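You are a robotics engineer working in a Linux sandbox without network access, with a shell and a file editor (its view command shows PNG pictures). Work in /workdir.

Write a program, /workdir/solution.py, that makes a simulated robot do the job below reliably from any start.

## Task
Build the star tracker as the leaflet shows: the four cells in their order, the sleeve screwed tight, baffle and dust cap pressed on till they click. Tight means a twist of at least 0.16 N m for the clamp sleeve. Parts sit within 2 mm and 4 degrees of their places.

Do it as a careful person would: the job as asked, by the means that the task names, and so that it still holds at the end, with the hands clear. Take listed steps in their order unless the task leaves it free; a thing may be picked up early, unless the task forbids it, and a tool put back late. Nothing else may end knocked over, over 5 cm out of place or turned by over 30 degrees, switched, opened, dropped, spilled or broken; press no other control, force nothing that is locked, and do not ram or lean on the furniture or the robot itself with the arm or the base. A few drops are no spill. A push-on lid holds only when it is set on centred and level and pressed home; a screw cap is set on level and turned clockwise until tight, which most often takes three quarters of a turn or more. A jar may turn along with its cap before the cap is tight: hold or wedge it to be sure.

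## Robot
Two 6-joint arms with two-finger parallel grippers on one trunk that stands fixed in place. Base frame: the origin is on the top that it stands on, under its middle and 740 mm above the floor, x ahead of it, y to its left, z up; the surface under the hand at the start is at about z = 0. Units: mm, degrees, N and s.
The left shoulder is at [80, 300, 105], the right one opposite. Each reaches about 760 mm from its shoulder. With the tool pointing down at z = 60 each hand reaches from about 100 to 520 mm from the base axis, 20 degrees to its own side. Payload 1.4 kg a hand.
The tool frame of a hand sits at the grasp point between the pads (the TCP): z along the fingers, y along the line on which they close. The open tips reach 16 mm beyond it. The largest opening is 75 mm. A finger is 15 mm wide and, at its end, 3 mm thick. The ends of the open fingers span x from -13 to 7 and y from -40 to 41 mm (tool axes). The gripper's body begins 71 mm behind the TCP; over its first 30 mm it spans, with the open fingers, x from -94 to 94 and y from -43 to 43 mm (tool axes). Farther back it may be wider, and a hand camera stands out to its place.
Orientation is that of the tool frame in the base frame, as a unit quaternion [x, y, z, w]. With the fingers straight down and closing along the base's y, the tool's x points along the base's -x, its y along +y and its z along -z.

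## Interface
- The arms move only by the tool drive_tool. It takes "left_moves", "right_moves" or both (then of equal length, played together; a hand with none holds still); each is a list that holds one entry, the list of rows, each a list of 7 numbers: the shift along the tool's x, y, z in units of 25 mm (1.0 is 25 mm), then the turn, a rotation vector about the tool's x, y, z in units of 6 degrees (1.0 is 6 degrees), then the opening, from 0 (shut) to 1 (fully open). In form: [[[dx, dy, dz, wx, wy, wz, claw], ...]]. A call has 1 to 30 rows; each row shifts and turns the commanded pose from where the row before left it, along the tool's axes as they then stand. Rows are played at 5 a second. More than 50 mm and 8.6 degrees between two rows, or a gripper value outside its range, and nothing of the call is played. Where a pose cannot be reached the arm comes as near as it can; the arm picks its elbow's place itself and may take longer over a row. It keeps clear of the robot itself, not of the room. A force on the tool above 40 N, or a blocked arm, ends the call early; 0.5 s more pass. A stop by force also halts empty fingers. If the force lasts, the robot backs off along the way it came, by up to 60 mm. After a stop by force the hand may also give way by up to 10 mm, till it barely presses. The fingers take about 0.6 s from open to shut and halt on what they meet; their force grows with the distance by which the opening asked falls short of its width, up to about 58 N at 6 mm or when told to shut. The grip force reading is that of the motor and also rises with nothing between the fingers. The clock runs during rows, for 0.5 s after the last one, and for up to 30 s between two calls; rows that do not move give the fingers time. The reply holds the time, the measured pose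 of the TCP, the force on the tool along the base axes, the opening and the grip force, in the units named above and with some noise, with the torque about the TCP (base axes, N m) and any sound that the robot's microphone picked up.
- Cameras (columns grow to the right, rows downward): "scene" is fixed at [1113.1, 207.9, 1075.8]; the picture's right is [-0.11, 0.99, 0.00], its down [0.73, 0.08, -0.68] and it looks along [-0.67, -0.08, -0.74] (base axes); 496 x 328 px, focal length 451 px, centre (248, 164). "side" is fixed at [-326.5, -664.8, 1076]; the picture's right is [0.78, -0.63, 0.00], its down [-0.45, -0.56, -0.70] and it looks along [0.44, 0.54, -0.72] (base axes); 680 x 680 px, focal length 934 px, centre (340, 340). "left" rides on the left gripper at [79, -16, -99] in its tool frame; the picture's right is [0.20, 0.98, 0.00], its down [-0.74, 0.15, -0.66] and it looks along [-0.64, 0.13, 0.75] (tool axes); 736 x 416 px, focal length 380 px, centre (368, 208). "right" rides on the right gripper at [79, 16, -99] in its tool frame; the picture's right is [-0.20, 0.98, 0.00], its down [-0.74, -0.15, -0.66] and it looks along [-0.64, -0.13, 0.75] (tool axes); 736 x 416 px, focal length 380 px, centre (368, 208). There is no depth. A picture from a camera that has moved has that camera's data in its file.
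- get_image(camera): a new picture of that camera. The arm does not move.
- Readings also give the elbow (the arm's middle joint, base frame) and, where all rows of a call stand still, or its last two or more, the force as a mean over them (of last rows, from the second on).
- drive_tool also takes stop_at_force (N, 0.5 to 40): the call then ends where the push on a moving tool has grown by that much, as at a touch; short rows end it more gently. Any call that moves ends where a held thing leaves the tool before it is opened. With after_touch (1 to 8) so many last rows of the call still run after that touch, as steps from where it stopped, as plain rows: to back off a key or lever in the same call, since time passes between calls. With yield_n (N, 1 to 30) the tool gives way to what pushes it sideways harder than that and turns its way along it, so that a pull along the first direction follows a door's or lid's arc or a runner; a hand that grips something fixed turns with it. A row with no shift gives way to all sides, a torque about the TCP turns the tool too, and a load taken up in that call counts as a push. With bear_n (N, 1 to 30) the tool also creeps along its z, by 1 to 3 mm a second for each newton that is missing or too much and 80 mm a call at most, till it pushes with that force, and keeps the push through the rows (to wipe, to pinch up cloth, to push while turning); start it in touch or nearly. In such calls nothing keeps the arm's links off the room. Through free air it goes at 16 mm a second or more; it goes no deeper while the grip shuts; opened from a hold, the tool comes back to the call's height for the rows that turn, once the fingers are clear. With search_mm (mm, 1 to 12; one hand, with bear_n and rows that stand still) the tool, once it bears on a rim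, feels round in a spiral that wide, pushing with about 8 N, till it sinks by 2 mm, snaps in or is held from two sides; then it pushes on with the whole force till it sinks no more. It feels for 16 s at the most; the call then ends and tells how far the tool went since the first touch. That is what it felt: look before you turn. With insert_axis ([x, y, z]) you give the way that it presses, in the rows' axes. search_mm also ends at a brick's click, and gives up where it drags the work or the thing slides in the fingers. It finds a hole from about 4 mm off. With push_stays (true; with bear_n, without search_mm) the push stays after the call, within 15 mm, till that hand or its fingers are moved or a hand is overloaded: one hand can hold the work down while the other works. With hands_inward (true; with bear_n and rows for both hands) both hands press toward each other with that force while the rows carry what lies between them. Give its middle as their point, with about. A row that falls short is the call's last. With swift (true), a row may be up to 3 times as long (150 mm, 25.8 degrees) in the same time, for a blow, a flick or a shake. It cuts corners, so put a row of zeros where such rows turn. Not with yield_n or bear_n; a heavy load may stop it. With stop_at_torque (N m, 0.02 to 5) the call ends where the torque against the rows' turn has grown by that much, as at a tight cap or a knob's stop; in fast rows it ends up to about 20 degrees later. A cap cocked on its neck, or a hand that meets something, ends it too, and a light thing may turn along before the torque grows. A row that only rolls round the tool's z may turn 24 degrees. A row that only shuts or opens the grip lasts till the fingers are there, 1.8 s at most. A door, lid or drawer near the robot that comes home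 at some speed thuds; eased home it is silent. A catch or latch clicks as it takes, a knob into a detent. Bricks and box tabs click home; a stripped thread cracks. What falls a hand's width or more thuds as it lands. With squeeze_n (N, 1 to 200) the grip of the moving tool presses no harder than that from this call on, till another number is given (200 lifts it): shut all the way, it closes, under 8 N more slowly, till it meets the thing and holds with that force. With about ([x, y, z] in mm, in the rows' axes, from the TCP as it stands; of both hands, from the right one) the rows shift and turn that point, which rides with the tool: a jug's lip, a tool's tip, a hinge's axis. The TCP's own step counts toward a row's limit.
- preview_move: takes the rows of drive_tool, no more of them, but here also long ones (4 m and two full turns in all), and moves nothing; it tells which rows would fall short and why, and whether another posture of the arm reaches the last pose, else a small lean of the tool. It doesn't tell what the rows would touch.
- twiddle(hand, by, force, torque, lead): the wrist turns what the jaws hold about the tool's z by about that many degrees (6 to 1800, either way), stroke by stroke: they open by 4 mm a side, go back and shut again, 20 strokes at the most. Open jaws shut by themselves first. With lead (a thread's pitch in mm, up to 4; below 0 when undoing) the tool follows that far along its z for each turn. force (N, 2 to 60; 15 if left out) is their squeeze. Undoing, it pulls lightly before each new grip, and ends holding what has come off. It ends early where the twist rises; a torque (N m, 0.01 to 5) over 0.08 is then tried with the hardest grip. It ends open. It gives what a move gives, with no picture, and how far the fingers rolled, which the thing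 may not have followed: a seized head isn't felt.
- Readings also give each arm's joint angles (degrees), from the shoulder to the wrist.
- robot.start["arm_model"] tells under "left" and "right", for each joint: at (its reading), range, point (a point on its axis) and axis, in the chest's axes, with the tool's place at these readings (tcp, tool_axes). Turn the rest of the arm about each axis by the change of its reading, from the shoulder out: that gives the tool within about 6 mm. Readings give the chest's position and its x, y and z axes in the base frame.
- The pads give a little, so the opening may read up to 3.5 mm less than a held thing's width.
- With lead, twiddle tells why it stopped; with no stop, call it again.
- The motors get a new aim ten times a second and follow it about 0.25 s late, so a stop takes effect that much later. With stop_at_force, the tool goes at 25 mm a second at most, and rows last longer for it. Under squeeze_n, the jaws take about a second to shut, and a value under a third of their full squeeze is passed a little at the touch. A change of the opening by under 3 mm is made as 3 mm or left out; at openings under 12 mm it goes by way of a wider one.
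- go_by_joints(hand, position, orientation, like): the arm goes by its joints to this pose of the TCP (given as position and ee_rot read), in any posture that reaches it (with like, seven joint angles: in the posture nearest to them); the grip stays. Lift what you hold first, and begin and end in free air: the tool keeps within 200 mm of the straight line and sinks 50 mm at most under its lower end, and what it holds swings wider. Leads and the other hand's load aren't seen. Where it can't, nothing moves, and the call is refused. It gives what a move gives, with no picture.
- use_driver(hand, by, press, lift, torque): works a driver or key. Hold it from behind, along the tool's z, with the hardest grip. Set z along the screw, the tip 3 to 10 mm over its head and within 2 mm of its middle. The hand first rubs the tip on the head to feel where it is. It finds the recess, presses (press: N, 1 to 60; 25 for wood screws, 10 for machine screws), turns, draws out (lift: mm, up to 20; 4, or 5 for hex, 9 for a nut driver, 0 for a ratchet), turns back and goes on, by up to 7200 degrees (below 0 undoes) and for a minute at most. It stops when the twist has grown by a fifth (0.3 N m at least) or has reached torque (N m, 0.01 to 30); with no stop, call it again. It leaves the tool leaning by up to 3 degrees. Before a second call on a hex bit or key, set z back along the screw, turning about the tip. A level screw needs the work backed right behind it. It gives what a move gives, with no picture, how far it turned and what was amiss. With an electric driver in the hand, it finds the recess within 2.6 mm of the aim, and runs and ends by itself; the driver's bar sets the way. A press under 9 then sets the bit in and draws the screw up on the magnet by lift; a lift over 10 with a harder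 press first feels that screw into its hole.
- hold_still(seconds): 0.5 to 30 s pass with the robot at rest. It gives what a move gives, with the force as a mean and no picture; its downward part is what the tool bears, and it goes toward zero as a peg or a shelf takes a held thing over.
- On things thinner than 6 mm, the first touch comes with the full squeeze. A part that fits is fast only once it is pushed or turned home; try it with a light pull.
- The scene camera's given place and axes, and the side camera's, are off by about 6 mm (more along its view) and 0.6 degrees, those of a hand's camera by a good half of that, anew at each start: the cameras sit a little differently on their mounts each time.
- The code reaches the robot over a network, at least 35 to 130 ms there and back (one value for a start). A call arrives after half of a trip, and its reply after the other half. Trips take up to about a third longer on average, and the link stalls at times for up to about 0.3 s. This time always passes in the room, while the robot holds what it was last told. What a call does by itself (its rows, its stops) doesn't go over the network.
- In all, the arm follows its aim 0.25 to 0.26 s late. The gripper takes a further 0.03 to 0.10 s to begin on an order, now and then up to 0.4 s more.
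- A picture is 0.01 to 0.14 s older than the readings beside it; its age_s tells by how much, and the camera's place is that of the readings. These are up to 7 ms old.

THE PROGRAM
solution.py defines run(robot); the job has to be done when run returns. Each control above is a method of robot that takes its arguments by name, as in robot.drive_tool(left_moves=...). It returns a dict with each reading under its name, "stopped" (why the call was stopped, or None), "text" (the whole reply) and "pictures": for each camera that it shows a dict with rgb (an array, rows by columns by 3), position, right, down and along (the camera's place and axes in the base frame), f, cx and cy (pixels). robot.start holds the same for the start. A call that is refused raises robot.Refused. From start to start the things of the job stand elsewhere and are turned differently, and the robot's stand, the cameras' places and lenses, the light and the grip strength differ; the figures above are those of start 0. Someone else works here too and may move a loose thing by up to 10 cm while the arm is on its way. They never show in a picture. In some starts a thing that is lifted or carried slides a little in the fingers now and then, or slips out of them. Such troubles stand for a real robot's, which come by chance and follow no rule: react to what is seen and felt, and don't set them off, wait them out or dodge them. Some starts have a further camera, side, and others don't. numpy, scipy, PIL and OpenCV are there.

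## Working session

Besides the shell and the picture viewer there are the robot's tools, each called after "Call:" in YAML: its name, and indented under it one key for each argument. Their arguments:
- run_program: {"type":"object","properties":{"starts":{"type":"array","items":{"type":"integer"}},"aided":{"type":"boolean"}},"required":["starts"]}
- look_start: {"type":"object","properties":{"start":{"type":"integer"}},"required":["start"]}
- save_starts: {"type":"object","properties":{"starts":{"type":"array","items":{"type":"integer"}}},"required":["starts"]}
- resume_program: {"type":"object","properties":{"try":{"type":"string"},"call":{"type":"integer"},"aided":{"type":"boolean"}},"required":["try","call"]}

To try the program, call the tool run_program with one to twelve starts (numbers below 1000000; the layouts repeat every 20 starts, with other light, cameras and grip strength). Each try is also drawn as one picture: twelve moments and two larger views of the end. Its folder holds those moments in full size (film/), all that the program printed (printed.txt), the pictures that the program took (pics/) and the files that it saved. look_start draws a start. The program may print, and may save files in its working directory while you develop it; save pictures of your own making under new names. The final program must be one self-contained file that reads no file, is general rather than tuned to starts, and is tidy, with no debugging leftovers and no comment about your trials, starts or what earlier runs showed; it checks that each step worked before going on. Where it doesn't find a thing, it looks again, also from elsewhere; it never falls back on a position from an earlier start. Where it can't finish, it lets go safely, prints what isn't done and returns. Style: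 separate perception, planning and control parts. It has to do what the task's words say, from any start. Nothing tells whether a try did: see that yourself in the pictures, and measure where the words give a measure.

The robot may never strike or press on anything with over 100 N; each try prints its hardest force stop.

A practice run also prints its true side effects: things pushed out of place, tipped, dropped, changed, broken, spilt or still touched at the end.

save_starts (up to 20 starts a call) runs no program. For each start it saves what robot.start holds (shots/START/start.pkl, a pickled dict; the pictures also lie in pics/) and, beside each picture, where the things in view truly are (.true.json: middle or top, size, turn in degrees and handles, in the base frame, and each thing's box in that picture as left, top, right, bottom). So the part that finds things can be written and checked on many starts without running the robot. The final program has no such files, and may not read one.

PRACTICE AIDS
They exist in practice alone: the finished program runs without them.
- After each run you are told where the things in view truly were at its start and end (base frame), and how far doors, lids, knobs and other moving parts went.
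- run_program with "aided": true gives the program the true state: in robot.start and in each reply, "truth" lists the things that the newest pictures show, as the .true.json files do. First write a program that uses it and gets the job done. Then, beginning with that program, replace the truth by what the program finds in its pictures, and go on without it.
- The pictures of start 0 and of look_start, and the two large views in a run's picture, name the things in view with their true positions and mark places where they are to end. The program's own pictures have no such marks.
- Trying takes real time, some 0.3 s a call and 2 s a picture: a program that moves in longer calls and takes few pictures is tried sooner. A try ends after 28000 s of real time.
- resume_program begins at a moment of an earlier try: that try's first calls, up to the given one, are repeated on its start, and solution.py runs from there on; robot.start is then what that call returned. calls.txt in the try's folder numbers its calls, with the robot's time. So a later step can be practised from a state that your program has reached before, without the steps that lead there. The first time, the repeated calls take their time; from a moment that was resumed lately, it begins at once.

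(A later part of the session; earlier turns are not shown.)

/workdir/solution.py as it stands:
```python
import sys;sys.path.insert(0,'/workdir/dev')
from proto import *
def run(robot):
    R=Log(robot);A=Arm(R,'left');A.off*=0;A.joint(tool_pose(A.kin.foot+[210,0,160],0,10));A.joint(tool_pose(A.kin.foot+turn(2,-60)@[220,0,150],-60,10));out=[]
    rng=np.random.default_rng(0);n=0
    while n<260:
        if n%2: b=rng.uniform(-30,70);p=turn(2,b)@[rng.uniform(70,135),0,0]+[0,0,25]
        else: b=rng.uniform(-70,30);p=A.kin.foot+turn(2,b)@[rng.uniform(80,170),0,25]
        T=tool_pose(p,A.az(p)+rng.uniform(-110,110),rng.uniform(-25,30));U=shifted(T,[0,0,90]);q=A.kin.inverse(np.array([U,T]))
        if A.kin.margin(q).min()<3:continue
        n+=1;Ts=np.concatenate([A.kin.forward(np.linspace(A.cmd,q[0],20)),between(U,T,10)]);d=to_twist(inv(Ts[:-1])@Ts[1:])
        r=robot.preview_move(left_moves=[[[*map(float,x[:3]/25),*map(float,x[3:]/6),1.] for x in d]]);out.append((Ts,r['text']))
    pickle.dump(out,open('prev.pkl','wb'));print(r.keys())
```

```bash
cd /workdir
ls runs/016_start8 runs/018_start8; for r in 016 018 019; do cat runs/${r}_start*/solution.py 2>/dev/null | head -60; done; tail -n 32 runs/016_start8/out.txt runs/016_start8/printed.txt 2>/dev/null | cut -c1-200; cat runs/018_start8/out.txt runs/018_start8/printed.txt 2>/dev/null | cut -c1-210 | head -50
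```

```text
runs/016_start8:
calls.txt
film
film.png
log.pkl
out.txt
pics
printed.txt
solution.py

runs/018_start8:
calls.txt
film
film.png
log.pkl
out.txt
pics
printed.txt
solution.py
import sys;sys.path.insert(0,'/workdir/dev')
from proto import *
def run(robot):
    sys.stdout=open('out.txt','w',buffering=1)
    R=Log(robot);L=Arm(R,'left');Q=Arm(R,'right')
    try:
        B=np.array([280.3,20.3,0.]);az=Q.az(B);z=110
        P=lambda h,dz=0:tool_pose(B+[0,0,z+dz],az+h,15)
        resync(Q,P(-45,3));Q.pic('top');Q.state('sleeve');assert truth(R,'sleeve')['tilt']<3
        at=-45
        def arc(a,b,**k):
            hs=np.linspace(a,b,int(abs(a-b)/5)+2)[1:];return Q.follow(Q.kin.inverse(np.array([P(h) for h in hs]))-Q.off,**k)
        def show(r):
            t=truth(R,'sleeve');print(at,round(float(bearing(-Q.T()[:3,0])-az),1),'lag',(Q.cmd-Q.q()).round(1),'F',r['right_ft_force'],'M',r['right_moment'],r['right_finger_gap'],t['yaw'],t['centre'],t['tilt'],t['foot_top_z'],extra(r)[:-1])
        for s in range(14):
            arc(at,45);at=45;Q.fine(P(45),(.8,.8,2,2,2,5),n=2);Q.grip(0,squeeze_n=40);print('stroke',s);big=False;step=10
            while at>-45:
                hs=np.linspace(at,at-step,3)[1:];qs=Q.kin.inverse(np.array([P(h) for h in hs]))-Q.off
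                if step==10: r=Q.follow(qs,learn=False)
                else: r=Q.send([qs[-1]+lag]*3)
                at-=step
                if r['right_moment'][2]>.16 and step==10: step=2;lag=Q.cmd-qs[-1]
                if step==2 or at<=-45: Q.pic();show(r)
                if abs(r['right_moment'][2])>1.5 or r['stopped']:big=True;break
            Q.grip(1)
            if big or step==2:break
        Q.pic();show(R.last)
    except AssertionError: print('lost')
    finally: R.save()
import sys;sys.path.insert(0,'/workdir/dev')
from proto import *
def run(robot):
    sys.stdout=open('out.txt','w',buffering=1)
    R=Log(robot);L=Arm(R,'left');Q=Arm(R,'right')
    try:
        B=np.array([280.3,20.3,0.]);az=Q.az(B);z=110
        resync(Q,tool_pose(B+[0,0,113],az-45,15));Q.line(tool_pose(B+[0,0,170],az-45,20));Q.park()
        resync(L)
        for name,A,zg,top,tilt,gap in(('baffle',Q,40,132,20,50),('cap',L,20,180,22,20)):
            c=np.array({'baffle':[342,-121,0.],'cap':[254,371,0.]}[name]);az=A.az(c);G=tool_pose(c+[0,0,zg],az,tilt)
            A.joint(shifted(G,[0,0,70]));A.pic(name);A.line(G);A.fine(G,(1.2,1.2,1.5,1.5,1.5,4),n=3);A.pic(name+' at');A.grip(0,squeeze_n=40);A.state(name);assert R.last[A.side+'_finger_gap']>gap
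            A.line(shifted(G,[0,0,top+20]),20);A.pic('held');A.state(name);az=A.az(B);H=tool_pose(B+[0,0,zg+top+20],az,tilt);A.joint(H);A.pic('near');A.state(name)
            for i in range(3):
                assert R.last[A.side+'_finger_gap']>gap
                t=truth(R,name);H=shifted(A.T(),np.r_[B[:2]-t['centre'][:2],top+4-t['foot_top_z'][0]]);A.fine(H,n=3);A.pic('hover');A.state(name)
            for d in(5,10,14):
                r=A.line(shifted(H,[0,0,-d]),4);A.pic(f'down{d}');A.state(name);print(extra(r)[:-1])
                if r[A.side+'_ft_force'][2]>6:break
            q0=A.q();c0=A.cmd.copy()
            for F in(4,8,12,16,20,24,28,32):
                r=A.send([c0+bias(A,[0,0,-F])+A.q()-q0]*3) if 0 else A.send([c0+bias(A,[0,0,-F])]*3)
                print(F,'dq',(A.q()-q0).round(1),'lag',(A.cmd-A.q()).round(1),extra(r)[:-1]);A.state(name)
                if r['stopped'] or 'click' in r['text']:break
            A.pic('pressed');A.send([A.q()]*2);A.grip(1);A.line(A.T()@pose(p=[0,0,-45]));A.pic('after');A.state(name);A.park()
    except AssertionError: print('lost')
    finally: R.save()
import sys;sys.path.insert(0,'/workdir/dev')
from proto import *
def run(robot):
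    sys.stdout=open('out.txt','w',buffering=1)
    R=Log(robot);rng=np.random.default_rng(1);D=[]
    try:
        for side,r,z,tilt in(('right',250,130,15),('right',380,160,30),('left',300,130,15)):
            A=Arm(R,side) if not D or side!=A.side else A;A.off*=0
            A.joint(tool_pose(A.kin.foot+[r,0,z],0,tilt));c=A.q()
            for i in range(70):
                q0=A.q();c0=A.cmd.copy();want=c+rng.normal(0,1,6)*rng.choice([.3,.6,1.5]);d=want-q0
                cmd=np.where(rng.random(6)<.85,q0+d+np.sign(d)*FR,c0);n=rng.choice([1,3,6])
                A.send([cmd]*n);D.append((side,r,n,q0,c0,cmd,A.q()))
    finally: pickle.dump(D,open('D.pkl','wb'))
import sys;sys.path.insert(0,'/workdir/dev')
from proto import *
def run(robot):
    sys.stdout=open('out.txt','w',buffering=1)
    R=Log(robot);rng=np.random.default_rng(1);D=[]
    try:
        for side,r,z,tilt in(('right',250,130,15),('right',380,160,30),('left',300,130,15)):
            A=Arm(R,side) if not D or side!=A.side else A;A.off*=0
            A.joint(tool_pose(A.kin.foot+[r,0,z],0,tilt));c=A.q()
            for i in range(70):
                q0=A.q();c0=A.cmd.copy();want=c+rng.normal(0,1,6)*rng.choice([.3,.6,1.5]);d=want-q0
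                cmd=np.where(rng.random(6)<.85,q0+d+np.sign(d)*FR,c0);n=rng.choice([1,3,6])
                A.send([cmd]*n);D.append((side,r,n,q0,c0,cmd,A.q()))
    finally: pickle.dump(D,open('D.pkl','wb'))
==> runs/016_start8/out.txt <==
resync [0.31, -0.14, 0.14, -1.47, -1.14, -0.34] 438.5 None []
top right p[274.3  23.7 111.6] F[0.8, 0.7, 0.8] M[-0.07, 0.1, 0.03] gap 74.9 gf 0.0 | [280.0, 20.0, 93.0] tilt 0 yaw 134.0 z[54.0, 132.0]
stroke 0
-45 -44.9 lag [-0.3  1.4 -1.4  1.9 -1.1  1.2] F [-3.3, -1.8, -0.7] M [-0.5, -0.08, 0.07] 54.6 43.0 [280.0, 20.0, 93.0] 0 [54.0, 132.0] []
stroke 1
-45 -45.1 lag [-0.2  1.2 -1.7  1.6 -1.2  0.8] F [-4.4, -6.5, -0.7] M [0.32, -0.01, 0.06] 54.6 -47.0 [280.0, 20.0, 93.0] 0 [53.0, 132.0] []
stroke 2
-35 -33.4 lag [ 0.   1.3 -1.4  1.2 -1.7  1.8] F [-2.8, -7.3, -0.1] M [0.56, 0.17, 0.25] 54.6 -125.0 [280.0, 20.0, 92.0] 0 [53.0, 132.0] []
-37 -35.5 lag [ 0.   1.3 -1.4  1.3 -1.7  1.8] F [-2.7, -6.0, 0.3] M [0.34, 0.29, 0.29] 54.6 -127.0 [280.0, 20.0, 92.0] 0 [53.0, 132.0] []
-39 -37.4 lag [ 0.   1.4 -1.5  1.3 -1.7  1.8] F [-2.6, -6.0, 0.2] M [0.31, 0.3, 0.3] 54.6 -129.0 [280.0, 20.0, 92.0] 0 [53.0, 132.0] []
-41 -39.2 lag [ 0.   1.5 -1.6  1.5 -1.7  2.1] F [-1.5, -5.0, 1.0] M [0.16, 0.23, 0.35] 54.6 -130.0 [280.0, 20.0, 92.0] 0 [53.0, 132.0] []
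-43 -41.0 lag [ 0.   1.6 -1.8  1.7 -1.8  2.3] F [-1.0, -4.4, -0.3] M [0.04, 0.21, 0.36] 54.6 -132.0 [280.0, 20.0, 92.0] 0 [53.0, 132.0] []
-45 -43.1 lag [ 0.   1.7 -1.9  1.8 -1.7  2.2] F [-2.4, -4.2, -0.2] M [-0.07, 0.16, 0.38] 54.6 -134.0 [280.0, 20.0, 92.0] 0 [53.0, 132.0] []
-45 -44.9 lag [-0.   1.6 -1.9  1.9 -0.8  0.4] F [-2.9, -4.1, -2.3] M [0.07, 0.02, 0.04] 74.9 -134.0 [280.0, 20.0, 92.0] 0 [53.0, 132.0] []

==> runs/016_start8/printed.txt <==
resync [0.25, -0.15, -0.22, -0.84, -1.04, -0.35] 517.7 None []
resync [0.02, 0.01, -0.01, -0.01, 0.01, 0.01] 523.9 None []
baffle at right p[ 341.7 -121.6   38.8] F[2.8, 2.3, 0.9] M[0.04, 0.07, 0.01] gap 57.3 gf 39.0 | [343.0, -122.0, 28.0] tilt 0 yaw -145.0 z[0.0, 56.0]
held right p[ 343.  -120.5  193.5] F[-4.6, -1.4, -4.8] M[-0.01, -0.1, 0.01] gap 56.6 gf 35.9 | [341.0, -122.0, 183.0] tilt 3 yaw -140.0 z[154.0, 213.0]
near right p[279.   20.8 192.9] F[-2.8, -5.7, -4.2] M[0.12, 0.01, 0.07] gap 56.6 gf 36.1 | [280.0, 21.0, 181.0] tilt 2 yaw -117.0 z[152.0, 210.0]
hover right p[279.5  19.5 176.7] F[3.3, 3.4, 0.8] M[-0.02, 0.09, 0.03] gap 56.6 gf 36.0 | [281.0, 20.0, 164.0] tilt 2 yaw -116.0 z[135.0, 193.0]
hover right p[278.6  19.7 177.9] F[3.2, 4.7, 1.6] M[-0.04, 0.08, 0.05] gap 56.6 gf 36.8 | [280.0, 20.0, 165.0] tilt 2 yaw -117.0 z[136.0, 194.0]
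hover right p[278.6  19.7 177.9] F[3.2, 4.7, 1.6] M[-0.04, 0.08, 0.05] gap 56.6 gf 36.8 | [280.0, 20.0, 165.0] tilt 2 yaw -117.0 z[136.0, 194.0]
down5 right p[280.7  23.  174.7] F[3.3, 5.2, 2.9] M[-0.07, 0.07, 0.04] gap 56.6 gf 36.9 | [282.0, 23.0, 161.0] tilt 3 yaw -117.0 z[132.0, 191.0]
[]
down10 right p[280.5  21.4 171.2] F[2.9, 5.4, 3.4] M[-0.06, 0.07, 0.05] gap 56.6 gf 36.3 | [281.0, 22.0, 159.0] tilt 3 yaw -117.0 z[129.0, 189.0]
[]
down14 right p[280.   21.1 170.8] F[2.1, 4.2, 5.9] M[-0.01, 0.06, 0.01] gap 56.6 gf 36.7 | [281.0, 22.0, 159.0] tilt 4 yaw -117.0 z[129.0, 189.0]
[]
4 dq [ 0.  -0.1  0.2 -0.1 -0.1 -0. ] lag [ 0.1  0.4  1.9  0.5 -0.9  0.5] []
down14 right p[280.   20.7 170.3] F[0.8, 1.9, 6.5] M[0.07, 0.05, 0.03] gap 56.6 gf 35.8 | [281.0, 22.0, 159.0] tilt 4 yaw -117.0 z[129.0, 189.0]
8 dq [-0.  -0.2  0.5 -0.3 -0.1 -0.1] lag [ 0.1  1.6  2.5  1.7 -1.   0.6] []
down14 right p[280.1  20.4 169.8] F[2.6, 2.2, 10.3] M[0.11, 0.06, 0.05] gap 56.6 gf 36.3 | [281.0, 22.0, 159.0] tilt 4 yaw -117.0 z[128.0, 189.0]
12 dq [ 0.  -0.1  0.5 -0.3 -0.2 -0.1] lag [ 0.1  2.5  3.2  2.6 -1.   0.6] []
down14 right p[280.   20.1 168.9] F[2.7, 1.7, 14.6] M[0.26, 0.06, 0.01] gap 56.6 gf 36.4 | [281.0, 22.0, 159.0] tilt 5 yaw -117.0 z[128.0, 189.0]
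16 dq [ 0.  -0.2  0.9 -0.  -0.4 -0. ] lag [ 0.1  3.7  3.7  3.3 -0.9  0.5] []
down14 right p[279.   17.9 167.4] F[-0.9, 0.0, 13.3] M[0.24, -0.19, 0.0] gap 56.6 gf 36.4 | [280.0, 20.0, 158.0] tilt 9 yaw -116.0 z[125.0, 190.0]
20 dq [ 0.  -0.4  1.6 -0.1 -0.5  0.1] lag [ 0.1  4.9  3.8  4.1 -0.9  0.3] []
down14 right p[277.8  16.  165.2] F[0.8, 0.8, 19.9] M[0.01, 0.03, 0.02] gap 56.6 gf 35.4 | [279.0, 19.0, 157.0] tilt 11 yaw -116.0 z[123.0, 190.0]
24 dq [ 0.1 -0.3  1.7  0.1 -0.6  0.1] lag [-0.   5.8  4.5  4.6 -0.9  0.3] []
down14 right p[277.1  15.4 164.2] F[-0.6, -1.3, 20.9] M[0.05, -0.03, 0.03] gap 56.6 gf 35.4 | [279.0, 19.0, 157.0] tilt 11 yaw -116.0 z[123.0, 190.0]
28 dq [ 0.3  0.2  1.9  0.2 -0.7  0.2] lag [-0.2  6.2  5.1  5.1 -0.9  0.2] []
down14 right p[276.   15.1 159.3] F[0.5, -0.7, 23.8] M[0.17, 0.0, 0.03] gap 56.6 gf 35.1 | [279.0, 19.0, 157.0] tilt 11 yaw -116.0 z[123.0, 190.0]
32 dq [ 0.1  0.4  1.9  0.3 -0.7  0.4] lag [-0.   7.1  5.9  5.2 -0.9 -0. ] []
down14 right p[276.6  14.8 158.7] F[0.3, -1.6, 26.7] M[0.17, 0.01, 0.01] gap 56.6 gf 34.6 | [279.0, 19.0, 157.0] tilt 11 yaw -116.0 z[123.0, 191.0]
after right p[270.    5.9 207.5] F[0.8, -1.3, -2.6] M[0.08, -0.02, 0.0] gap 74.9 gf 0.1 | [279.0, 19.0, 157.0] tilt 11 yaw -116.0 z[123.0, 191.0]
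cap at left p[253.8 371.3  18.7] F[-1.4, -0.1, 3.6] M[0.04, 0.11, 0.02] gap 56.6 gf 37.7 | [256.0, 366.0, 12.0] tilt 0 yaw -11.0 z[0.0, 23.0]
held left p[254.9 370.5 219.5] F[-2.6, -1.6, -3.2] M[0.08, -0.04, 0.03] gap 56.6 gf 37.7 | [255.0, 366.0, 212.0] tilt 1 yaw -11.0 z[200.0, 224.0]
near left p[278.6  18.5 223.3] F[-2.0, 2.3, -4.2] M[0.04, 0.09, -0.03] gap 56.6 gf 37.9 | [276.0, 20.0, 216.0] tilt 1 yaw -83.0 z[204.0, 228.0]
hover left p[283.4  18.7 202.2] F[2.5, -3.6, 1.8] M[0.05, 0.04, -0.04] gap 56.6 gf 38.1 | [281.0, 20.0, 194.0] tilt 2 yaw -82.0 z[182.0, 207.0]
hover left p[282.   19.1 202.2] F[2.1, -2.4, 0.6] M[0.01, 0.14, -0.01] gap 56.6 gf 37.6 | [279.0, 21.0, 194.0] tilt 2 yaw -81.0 z[182.0, 206.0]
hover left p[283.3  18.6 204.7] F[1.7, -1.8, 2.0] M[0.03, 0.08, -0.08] gap 56.6 gf 37.5 | [281.0, 20.0, 197.0] tilt 2 yaw -82.0 z[184.0, 210.0]
down5 left p[283.6  18.5 198.9] F[-0.5, 0.6, 2.2] M[0.03, 0.1, -0.08] gap 56.6 gf 37.1 | [281.0, 20.0, 192.0] tilt 2 yaw -81.0 z[179.0, 205.0]
[]
down10 left p[285.2  14.3 198.5] F[0.5, -0.8, 8.6] M[0.06, 0.14, -0.05] gap 56.6 gf 38.3 | [283.0, 16.0, 192.0] tilt 3 yaw -81.0 z[179.0, 205.0]
[]
4 dq [ 0.   0.   0.2 -0.1 -0.1  0. ] lag [-0.   2.1  2.3  0.7  1.  -0.3] []
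down10 left p[285.1  14.6 197.5] F[-0.3, -0.8, 10.8] M[0.02, 0.06, -0.01] gap 56.6 gf 37.6 | [283.0, 16.0, 191.0] tilt 2 yaw -81.0 z[178.0, 204.0]
8 dq [ 0.1  0.1  0.4  0.  -0.1  0.1] lag [-0.1  3.   3.   2.   1.  -0.3] []
down10 left p[284.9  15.4 196.2] F[-0.7, 0.2, 12.9] M[-0.04, 0.0, -0.05] gap 56.6 gf 37.6 | [282.0, 16.0, 191.0] tilt 2 yaw -81.0 z[178.0, 204.0]
12 dq [ 0.1  0.1  0.4  0.1 -0.2  0. ] lag [-0.1  3.9  3.9  3.2  1.1 -0.3] []
down10 left p[284.8  15.6 195.6] F[-1.7, 0.4, 18.0] M[-0.14, 0.01, -0.01] gap 56.6 gf 38.1 | [282.0, 16.0, 191.0] tilt 3 yaw -81.0 z[177.0, 204.0]
16 dq [ 0.   0.1  1.   0.1 -0.2  0. ] lag [ 0.   5.   4.1  4.5  1.1 -0.2] []
down10 left p[283.   16.7 192.9] F[0.2, 0.0, 21.3] M[-0.07, 0.14, -0.01] gap 56.6 gf 38.4 | [281.0, 17.0, 190.0] tilt 4 yaw -81.0 z[176.0, 204.0]
20 dq [-0.   0.6  1.   0.4 -0.2  0. ] lag [ 0.1  5.4  4.9  5.4  1.2 -0.2] []
```

```bash
cd /workdir && ls && ls src dev && cat src/p0_head.py
```

```text
dev
pics
runs
shots
solution.py
src
start0
dev:
__pycache__
ba.py
ba8.pkl
cal20.pkl
cal8.pkl
common.py
exp_cells.py
fingers.pkl
fingers.py
fingers2.py
fit.py
geo.py
kin.py
layouts.pkl
leaf.py
lib.py
mont.py
obs.pkl
ov.py
plot.py
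proto.py
t1.py
t10.py
t11.py
t12.py
t13.py
t14.py
t2.py
t20.py
t21.py
t22.py
t23.py
t24.py
t25.py
t26.py
t27.py
t28.py
t29.py
t3.py
t30.py
t4.py
t5.py
t6.py
t7.py
t8.py
t9.py
v

src:
__pycache__
p0_head.py
p1_things.py
p2_view.py
"""Builds the star tracker on its jig.

The file has five parts: geometry and arm model, models of the things, perception, planning,
and control with the task on top. Lengths are in mm, angles in degrees, forces in N.
"""
import cv2
import numpy as np
from scipy.spatial.transform import Rotation

inv = np.linalg.inv
norm = np.linalg.norm


class Trouble(Exception):
    """A step did not work; the caller may look again and repeat it."""


# ======================================================================================
# Geometry and arm model
# ======================================================================================

UP = np.array([0.0, 0.0, 1.0])
TOOL_DOWN = np.diag([-1.0, 1.0, -1.0])


def turn(axis, degrees):
    """Rotation about the axis 0, 1 or 2; takes arrays of angles too."""
    a = np.radians(np.asarray(degrees, float))
    i, j = (axis + 1) % 3, (axis + 2) % 3
    R = np.zeros(a.shape + (3, 3))
    R[..., axis, axis] = 1
    R[..., i, i] = R[..., j, j] = np.cos(a)
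    R[..., j, i] = np.sin(a)
    R[..., i, j] = -np.sin(a)
    return R


def pose(R=np.eye(3), p=(0, 0, 0)):
    R, p = np.asarray(R, float), np.asarray(p, float)
    T = np.zeros(np.broadcast_shapes(R.shape[:-2], p.shape[:-1]) + (4, 4))
    T[..., :3, :3], T[..., :3, 3], T[..., 3, 3] = R, p, 1
    return T


def apply(T, points):
    return points @ T[:3, :3].T + T[:3, 3]


def shifted(T, by):
    return pose(T[..., :3, :3], T[..., :3, 3] + by)


def from_twist(x):
    """Pose from a shift and a rotation vector."""
    return pose(Rotation.from_rotvec(np.array(x[3:], float), degrees=True).as_matrix(), x[:3])


def to_twist(T):
    turned = Rotation.from_matrix(T[..., :3, :3]).as_rotvec(degrees=True)
    return np.concatenate([T[..., :3, 3], turned], -1)


def between(A, B, step=10.0):
    """Poses along the straight line from A to B, without A."""
    x = to_twist(inv(A) @ B)
    n = int(max(1, np.ceil(norm(x[:3]) / step), np.ceil(norm(x[3:]) * 3 / step)))
    return np.array([A @ from_twist(x * i / n) for i in range(1, n + 1)])


def tool_pose(p, heading, tilt=0.0):
    """Fingers down, closing level; a positive tilt points them toward the heading."""
    return pose(turn(2, heading) @ turn(1, -np.asarray(tilt, float)) @ TOOL_DOWN, p)


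def bearing(v):
    return np.degrees(np.arctan2(v[..., 1], v[..., 0]))


def angle_between(a, b):
    return np.degrees(np.arctan2(norm(np.cross(a, b)), np.dot(a, b)))


def upright_turn(axis, to=UP):
    """The least rotation that brings the axis onto `to`."""
    w = np.cross(axis, to)
    return from_twist(np.r_[0, 0, 0, w / max(norm(w), 1e-9) * angle_between(axis, to)])[:3, :3]


class Kinematics:
    """One arm. Its joints are: bearing, shoulder, elbow, wrist pitch, wrist yaw and roll."""

    LIMITS = np.array([[-145, 145], [-88, 118], [2, 175], [-88, 88], [-88, 88], [-118, 118]], float)

    def __init__(self, model, chest):
        point = np.array(model["point"]) + chest
        at = model["at"]
        self.foot = np.r_[point[0, :2], 0.0]
        self.shoulder = np.array([norm(point[1, :2] - point[0, :2]), 0, point[1, 2]])
        self.upper = norm(point[3] - point[1])
        fore = point[4] - point[3]
        self.fore = norm(fore)
        self.fore_bend = angle_between(fore, UP) - at[1] - at[3]
        yaw_axis = np.array(model["axis"][5])
        self.wrist = norm(np.cross(point[4] - point[5], yaw_axis))
        centre = point[5] + yaw_axis * (yaw_axis @ (point[4] - point[5]))
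        self.hand = np.array(model["tool_axes"]) @ (np.array(model["tcp"]) + chest - centre) * [1, 0, 1]

    def chain(self, q):
        """The places of shoulder, elbow, pitch joint and yaw joint, and the tool's pose."""
        q = np.asarray(q, float)
        plane = turn(2, q[..., 0])
        pitch = q[..., 1] + q[..., 2] + q[..., 3]
        places = [self.foot + plane @ self.shoulder]
        for length, lean in ((self.upper, q[..., 1]),
                             (self.fore, q[..., 1] + q[..., 2] + self.fore_bend),
                             (self.wrist, pitch)):
            places.append(places[-1] + length * (plane @ turn(1, lean))[..., 2])
        R = plane @ turn(1, pitch - 180) @ turn(0, q[..., 4]) @ TOOL_DOWN @ turn(2, q[..., 5])
        return places, pose(R, places[-1] + R @ self.hand)

    def forward(self, q):
        return self.chain(q)[1]

    def inverse(self, T):
        """Joints for tool poses, whatever their limits; NaN where out of reach."""
        centre = T[..., :3, 3] - T[..., :3, :3] @ self.hand - self.foot
        azimuth = bearing(centre)
        R = turn(2, -azimuth) @ T[..., :3, :3]
        yaw = np.degrees(np.arcsin(np.clip(R[..., 1, 2], -1, 1)))
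        pitch = np.degrees(np.arctan2(R[..., 0, 2], R[..., 2, 2])) % 360
        rest = np.swapaxes(turn(1, pitch - 180) @ turn(0, yaw) @ TOOL_DOWN, -1, -2) @ R
        out = norm(centre[..., :2], axis=-1) - self.shoulder[0] - self.wrist * np.sin(np.radians(pitch))
        high = centre[..., 2] - self.shoulder[2] - self.wrist * np.cos(np.radians(pitch))
        with np.errstate(invalid="ignore"):
            bend = np.arccos((out ** 2 + high ** 2 - self.upper ** 2 - self.fore ** 2)
                             / (2 * self.upper * self.fore))
        lean = np.degrees(np.arctan2(out, high) - np.arctan2(self.fore * np.sin(bend),
                                                             self.upper + self.fore * np.cos(bend)))
        elbow = np.degrees(bend) - self.fore_bend
        return np.stack([azimuth, lean, elbow, pitch - lean - elbow, yaw, bearing(rest[..., 0])], -1)

    def jacobian(self, q):
        """Shift (mm) and turn (degrees) of the tool in the base frame for a degree of each joint."""
        T, moved = self.forward(q), self.forward(q + 0.01 * np.eye(6))
        return to_twist(pose(moved[:, :3, :3] @ T[:3, :3].T, moved[:, :3, 3] - T[:3, 3])).T / 0.01

    def margin(self, q):
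        """Degrees left to the nearest end of a joint; very low where out of reach."""
        left = np.minimum(q - self.LIMITS[:, 0], self.LIMITS[:, 1] - q).min(-1)
        return np.nan_to_num(left, nan=-999.0)
```

```bash
cd /workdir && cat src/p1_things.py
```

```text
from p0_head import *  # build: drop


# ======================================================================================
# Models of the things
# ======================================================================================

RED, GREEN, BLUE, GOLD, BLACK, MID, WHITE = (1 << i for i in range(7))
DARK, LIGHT, GREY, ANY = BLACK | MID, MID | WHITE, BLACK | MID | WHITE, 127


class Shape:
    """Solids with their colours, and the edges that a camera sees of them.

    tubes: (inner radius, outer radius, foot, top, colour) round the z axis
    boxes: (low corner, high corner, colour)
    rings: (radius, z);  walls: (radius, foot, top);  lines: (end, end)
    """

    SPACING = 2.5

    def __init__(self, tubes=(), rings=(), walls=(), boxes=(), lines=()):
        self.tubes, self.rings, self.walls = list(tubes), list(rings), list(walls)
        self.boxes, self.lines = list(boxes), list(lines)
        edges = [self._ring(*ring) for ring in self.rings] + [self._line(*ends, 2.0) for ends in self.lines]
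        self.fixed_edges = np.vstack(edges + [np.zeros((0, 6))])
        ends = [[s * r, s * r, z] for _, r, foot, top, _ in self.tubes for s, z in ((-1, foot), (1, top))]
        ends = np.array(ends + [end for box in self.boxes for end in box[:2]], float)
        self.middle = (ends.min(0) + ends.max(0)) / 2
        self.span = norm(np.ptp(ends, axis=0)) / 2

    def _ring(self, radius, z):
        t = np.linspace(0, 2 * np.pi, int(2 * np.pi * radius / self.SPACING), endpoint=False)
        return np.c_[radius * np.cos(t), radius * np.sin(t), 0 * t + z, -np.sin(t), np.cos(t), 0 * t]

    def _line(self, a, b, sparse=1.0):
        a, along = np.array(a, float), np.subtract(b, a)
        n = int(max(2, norm(along) / self.SPACING / sparse))
        return np.c_[a + np.outer(np.arange(1, n + 1) / (n + 1), along), np.tile(along / norm(along), (n, 1))]

    def topped(self, other, z):
        """This shape with a round one set on its axis at the height z."""
        return Shape(self.tubes + [(ri, ro, a + z, b + z, c) for ri, ro, a, b, c in other.tubes],
                     self.rings + [(r, h + z) for r, h in other.rings],
                     self.walls + [(r, a + z, b + z) for r, a, b in other.walls], self.boxes, self.lines)

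    def edges(self, eye):
        """Points on the edges and their tangents, hidden ones included."""
        edges = [self.fixed_edges]
        for radius, foot, top in self.walls:
            half = np.arccos(min(1.0, radius / norm(eye[:2])))
            for side in (-half, half):
                x, y = radius * turn(2, bearing(eye) + np.degrees(side))[:2, 0]
                edges.append(self._line((x, y, foot), (x, y, top)))
        edges = np.vstack(edges)
        return edges[:, :3], edges[:, 3:]

    def cast(self, eye, rays, skin=0.25):
        """How far each ray runs till it meets a solid, and that solid's colour."""
        rays = np.where(np.abs(rays) < 1e-9, 1e-9, rays)
        a, b = (rays[:, :2] ** 2).sum(1), rays[:, :2] @ eye[:2]

        def within(radius):
            half = np.sqrt(np.maximum(b * b - a * (eye[:2] @ eye[:2] - radius ** 2), 0))
            return (-b - half) / a, (-b + half) / a

        spans = []
        for inner, outer, foot, top, colour in self.tubes:
            planes = (np.array([[foot + skin], [top - skin]]) - eye[2]) / rays[:, 2]
            enter, leave = within(outer - skin)
            enter, leave = np.maximum(enter, planes.min(0)), np.minimum(leave, planes.max(0))
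            if inner:
                bore = within(inner + skin)
                enter = np.where((enter > bore[0]) & (enter < bore[1]), bore[1], enter)
            spans.append((enter, leave, colour))
        for low, high, colour in self.boxes:
            planes = np.array([np.add(low, skin) - eye, np.subtract(high, skin) - eye])[:, None] / rays
            spans.append((planes.min(0).max(1), planes.max(0).min(1), colour))
        distance, colours = np.full(len(rays), np.inf), np.zeros(len(rays), np.uint8)
        for enter, leave, colour in spans:
            nearer = (enter > 0) & (enter < leave) & (enter < distance)
            distance[nearer], colours[nearer] = enter[nearer], colour
        return distance, colours


def rectangle(x0, x1, y0, y1, z):
    corners = [(x0, y0, z), (x1, y0, z), (x1, y1, z), (x0, y1, z)]
    return [(corners[i - 1], corners[i]) for i in range(4)]


JIG = Shape(tubes=[(15.2, 24, 48.5, 62, GREY)],
            rings=[(24, 62), (15.2, 62)],
            walls=[(24, 52, 62)],
            boxes=[((-60, -70, 1), (60, 70, 7.7), DARK), ((-57.4, -51, 6), (-46, 51, 8), LIGHT),
                   ((-36, -36, 0), (36, 36, 46), GOLD | DARK), ((-34, -34, 0), (34, 34, 48.5), GOLD | DARK),
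                   ((-36.2, -22, 14), (-35, 22, 38), GREY), ((-13, -52, 0), (13, 52, 21), GREY),
                   ((-11, -11, 48), (11, 11, 56), ANY)],
            lines=rectangle(-60, 60, -70, 70, 7.7) + rectangle(-60, 60, -70, 70, 1.2)
            + rectangle(-57.4, -46, -51, 51, 8) + rectangle(-36, 36, -36, 36, 46))


def cell_shape(height, colour, window):
    return Shape(tubes=[(15.4, 22.5, 5.9, height, colour), (13, 15, 0, 6, colour),
                        (0, 15.8, 6, height - 5.5, window)],
                 rings=[(22.5, height), (22.5, 5.9), (15.4, height), (15.3, height - 5.5)],
                 walls=[(22.5, 6, height)])


SHAPES = {
    "filter cell": cell_shape(17, RED, ANY),
    "thick lens cell": cell_shape(25, BLUE, ANY),
    "aperture cell": cell_shape(16, LIGHT, DARK),
    "thin lens cell": cell_shape(20, GREEN, ANY),
    "clamp sleeve": Shape([(25.3, 27.8, 0, 71.2, DARK), (19, 24, 69, 79, GREY)],
                          [(27.8, 0), (25.3, 0), (27.8, 71.2), (24, 79), (19, 79)],
                          [(27.8, 0, 42), (28.3, 43, 66), (24, 71, 79)]),
    "light baffle": Shape([(26.3, 28.8, 16, 55.7, LIGHT), (25.8, 27, 16, 55.3, BLACK), (0, 26.5, 16, 18, DARK),
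                           (16, 24, 7, 17, LIGHT), (16, 19, 0, 8, LIGHT)],
                          [(28.8, 55.5), (25.8, 55.5), (28.8, 16), (24, 7)], [(28.8, 16, 55)]),
    "dust cap": Shape([(0, 25, 0, 7, RED), (0, 29.1, 7.1, 9.3, RED), (0, 13.6, 9, 23.1, RED)],
                      [(29.1, 9.3), (29.1, 7.1), (25, 0), (13.6, 23.1)], [(13.6, 10, 23)]),
}
```

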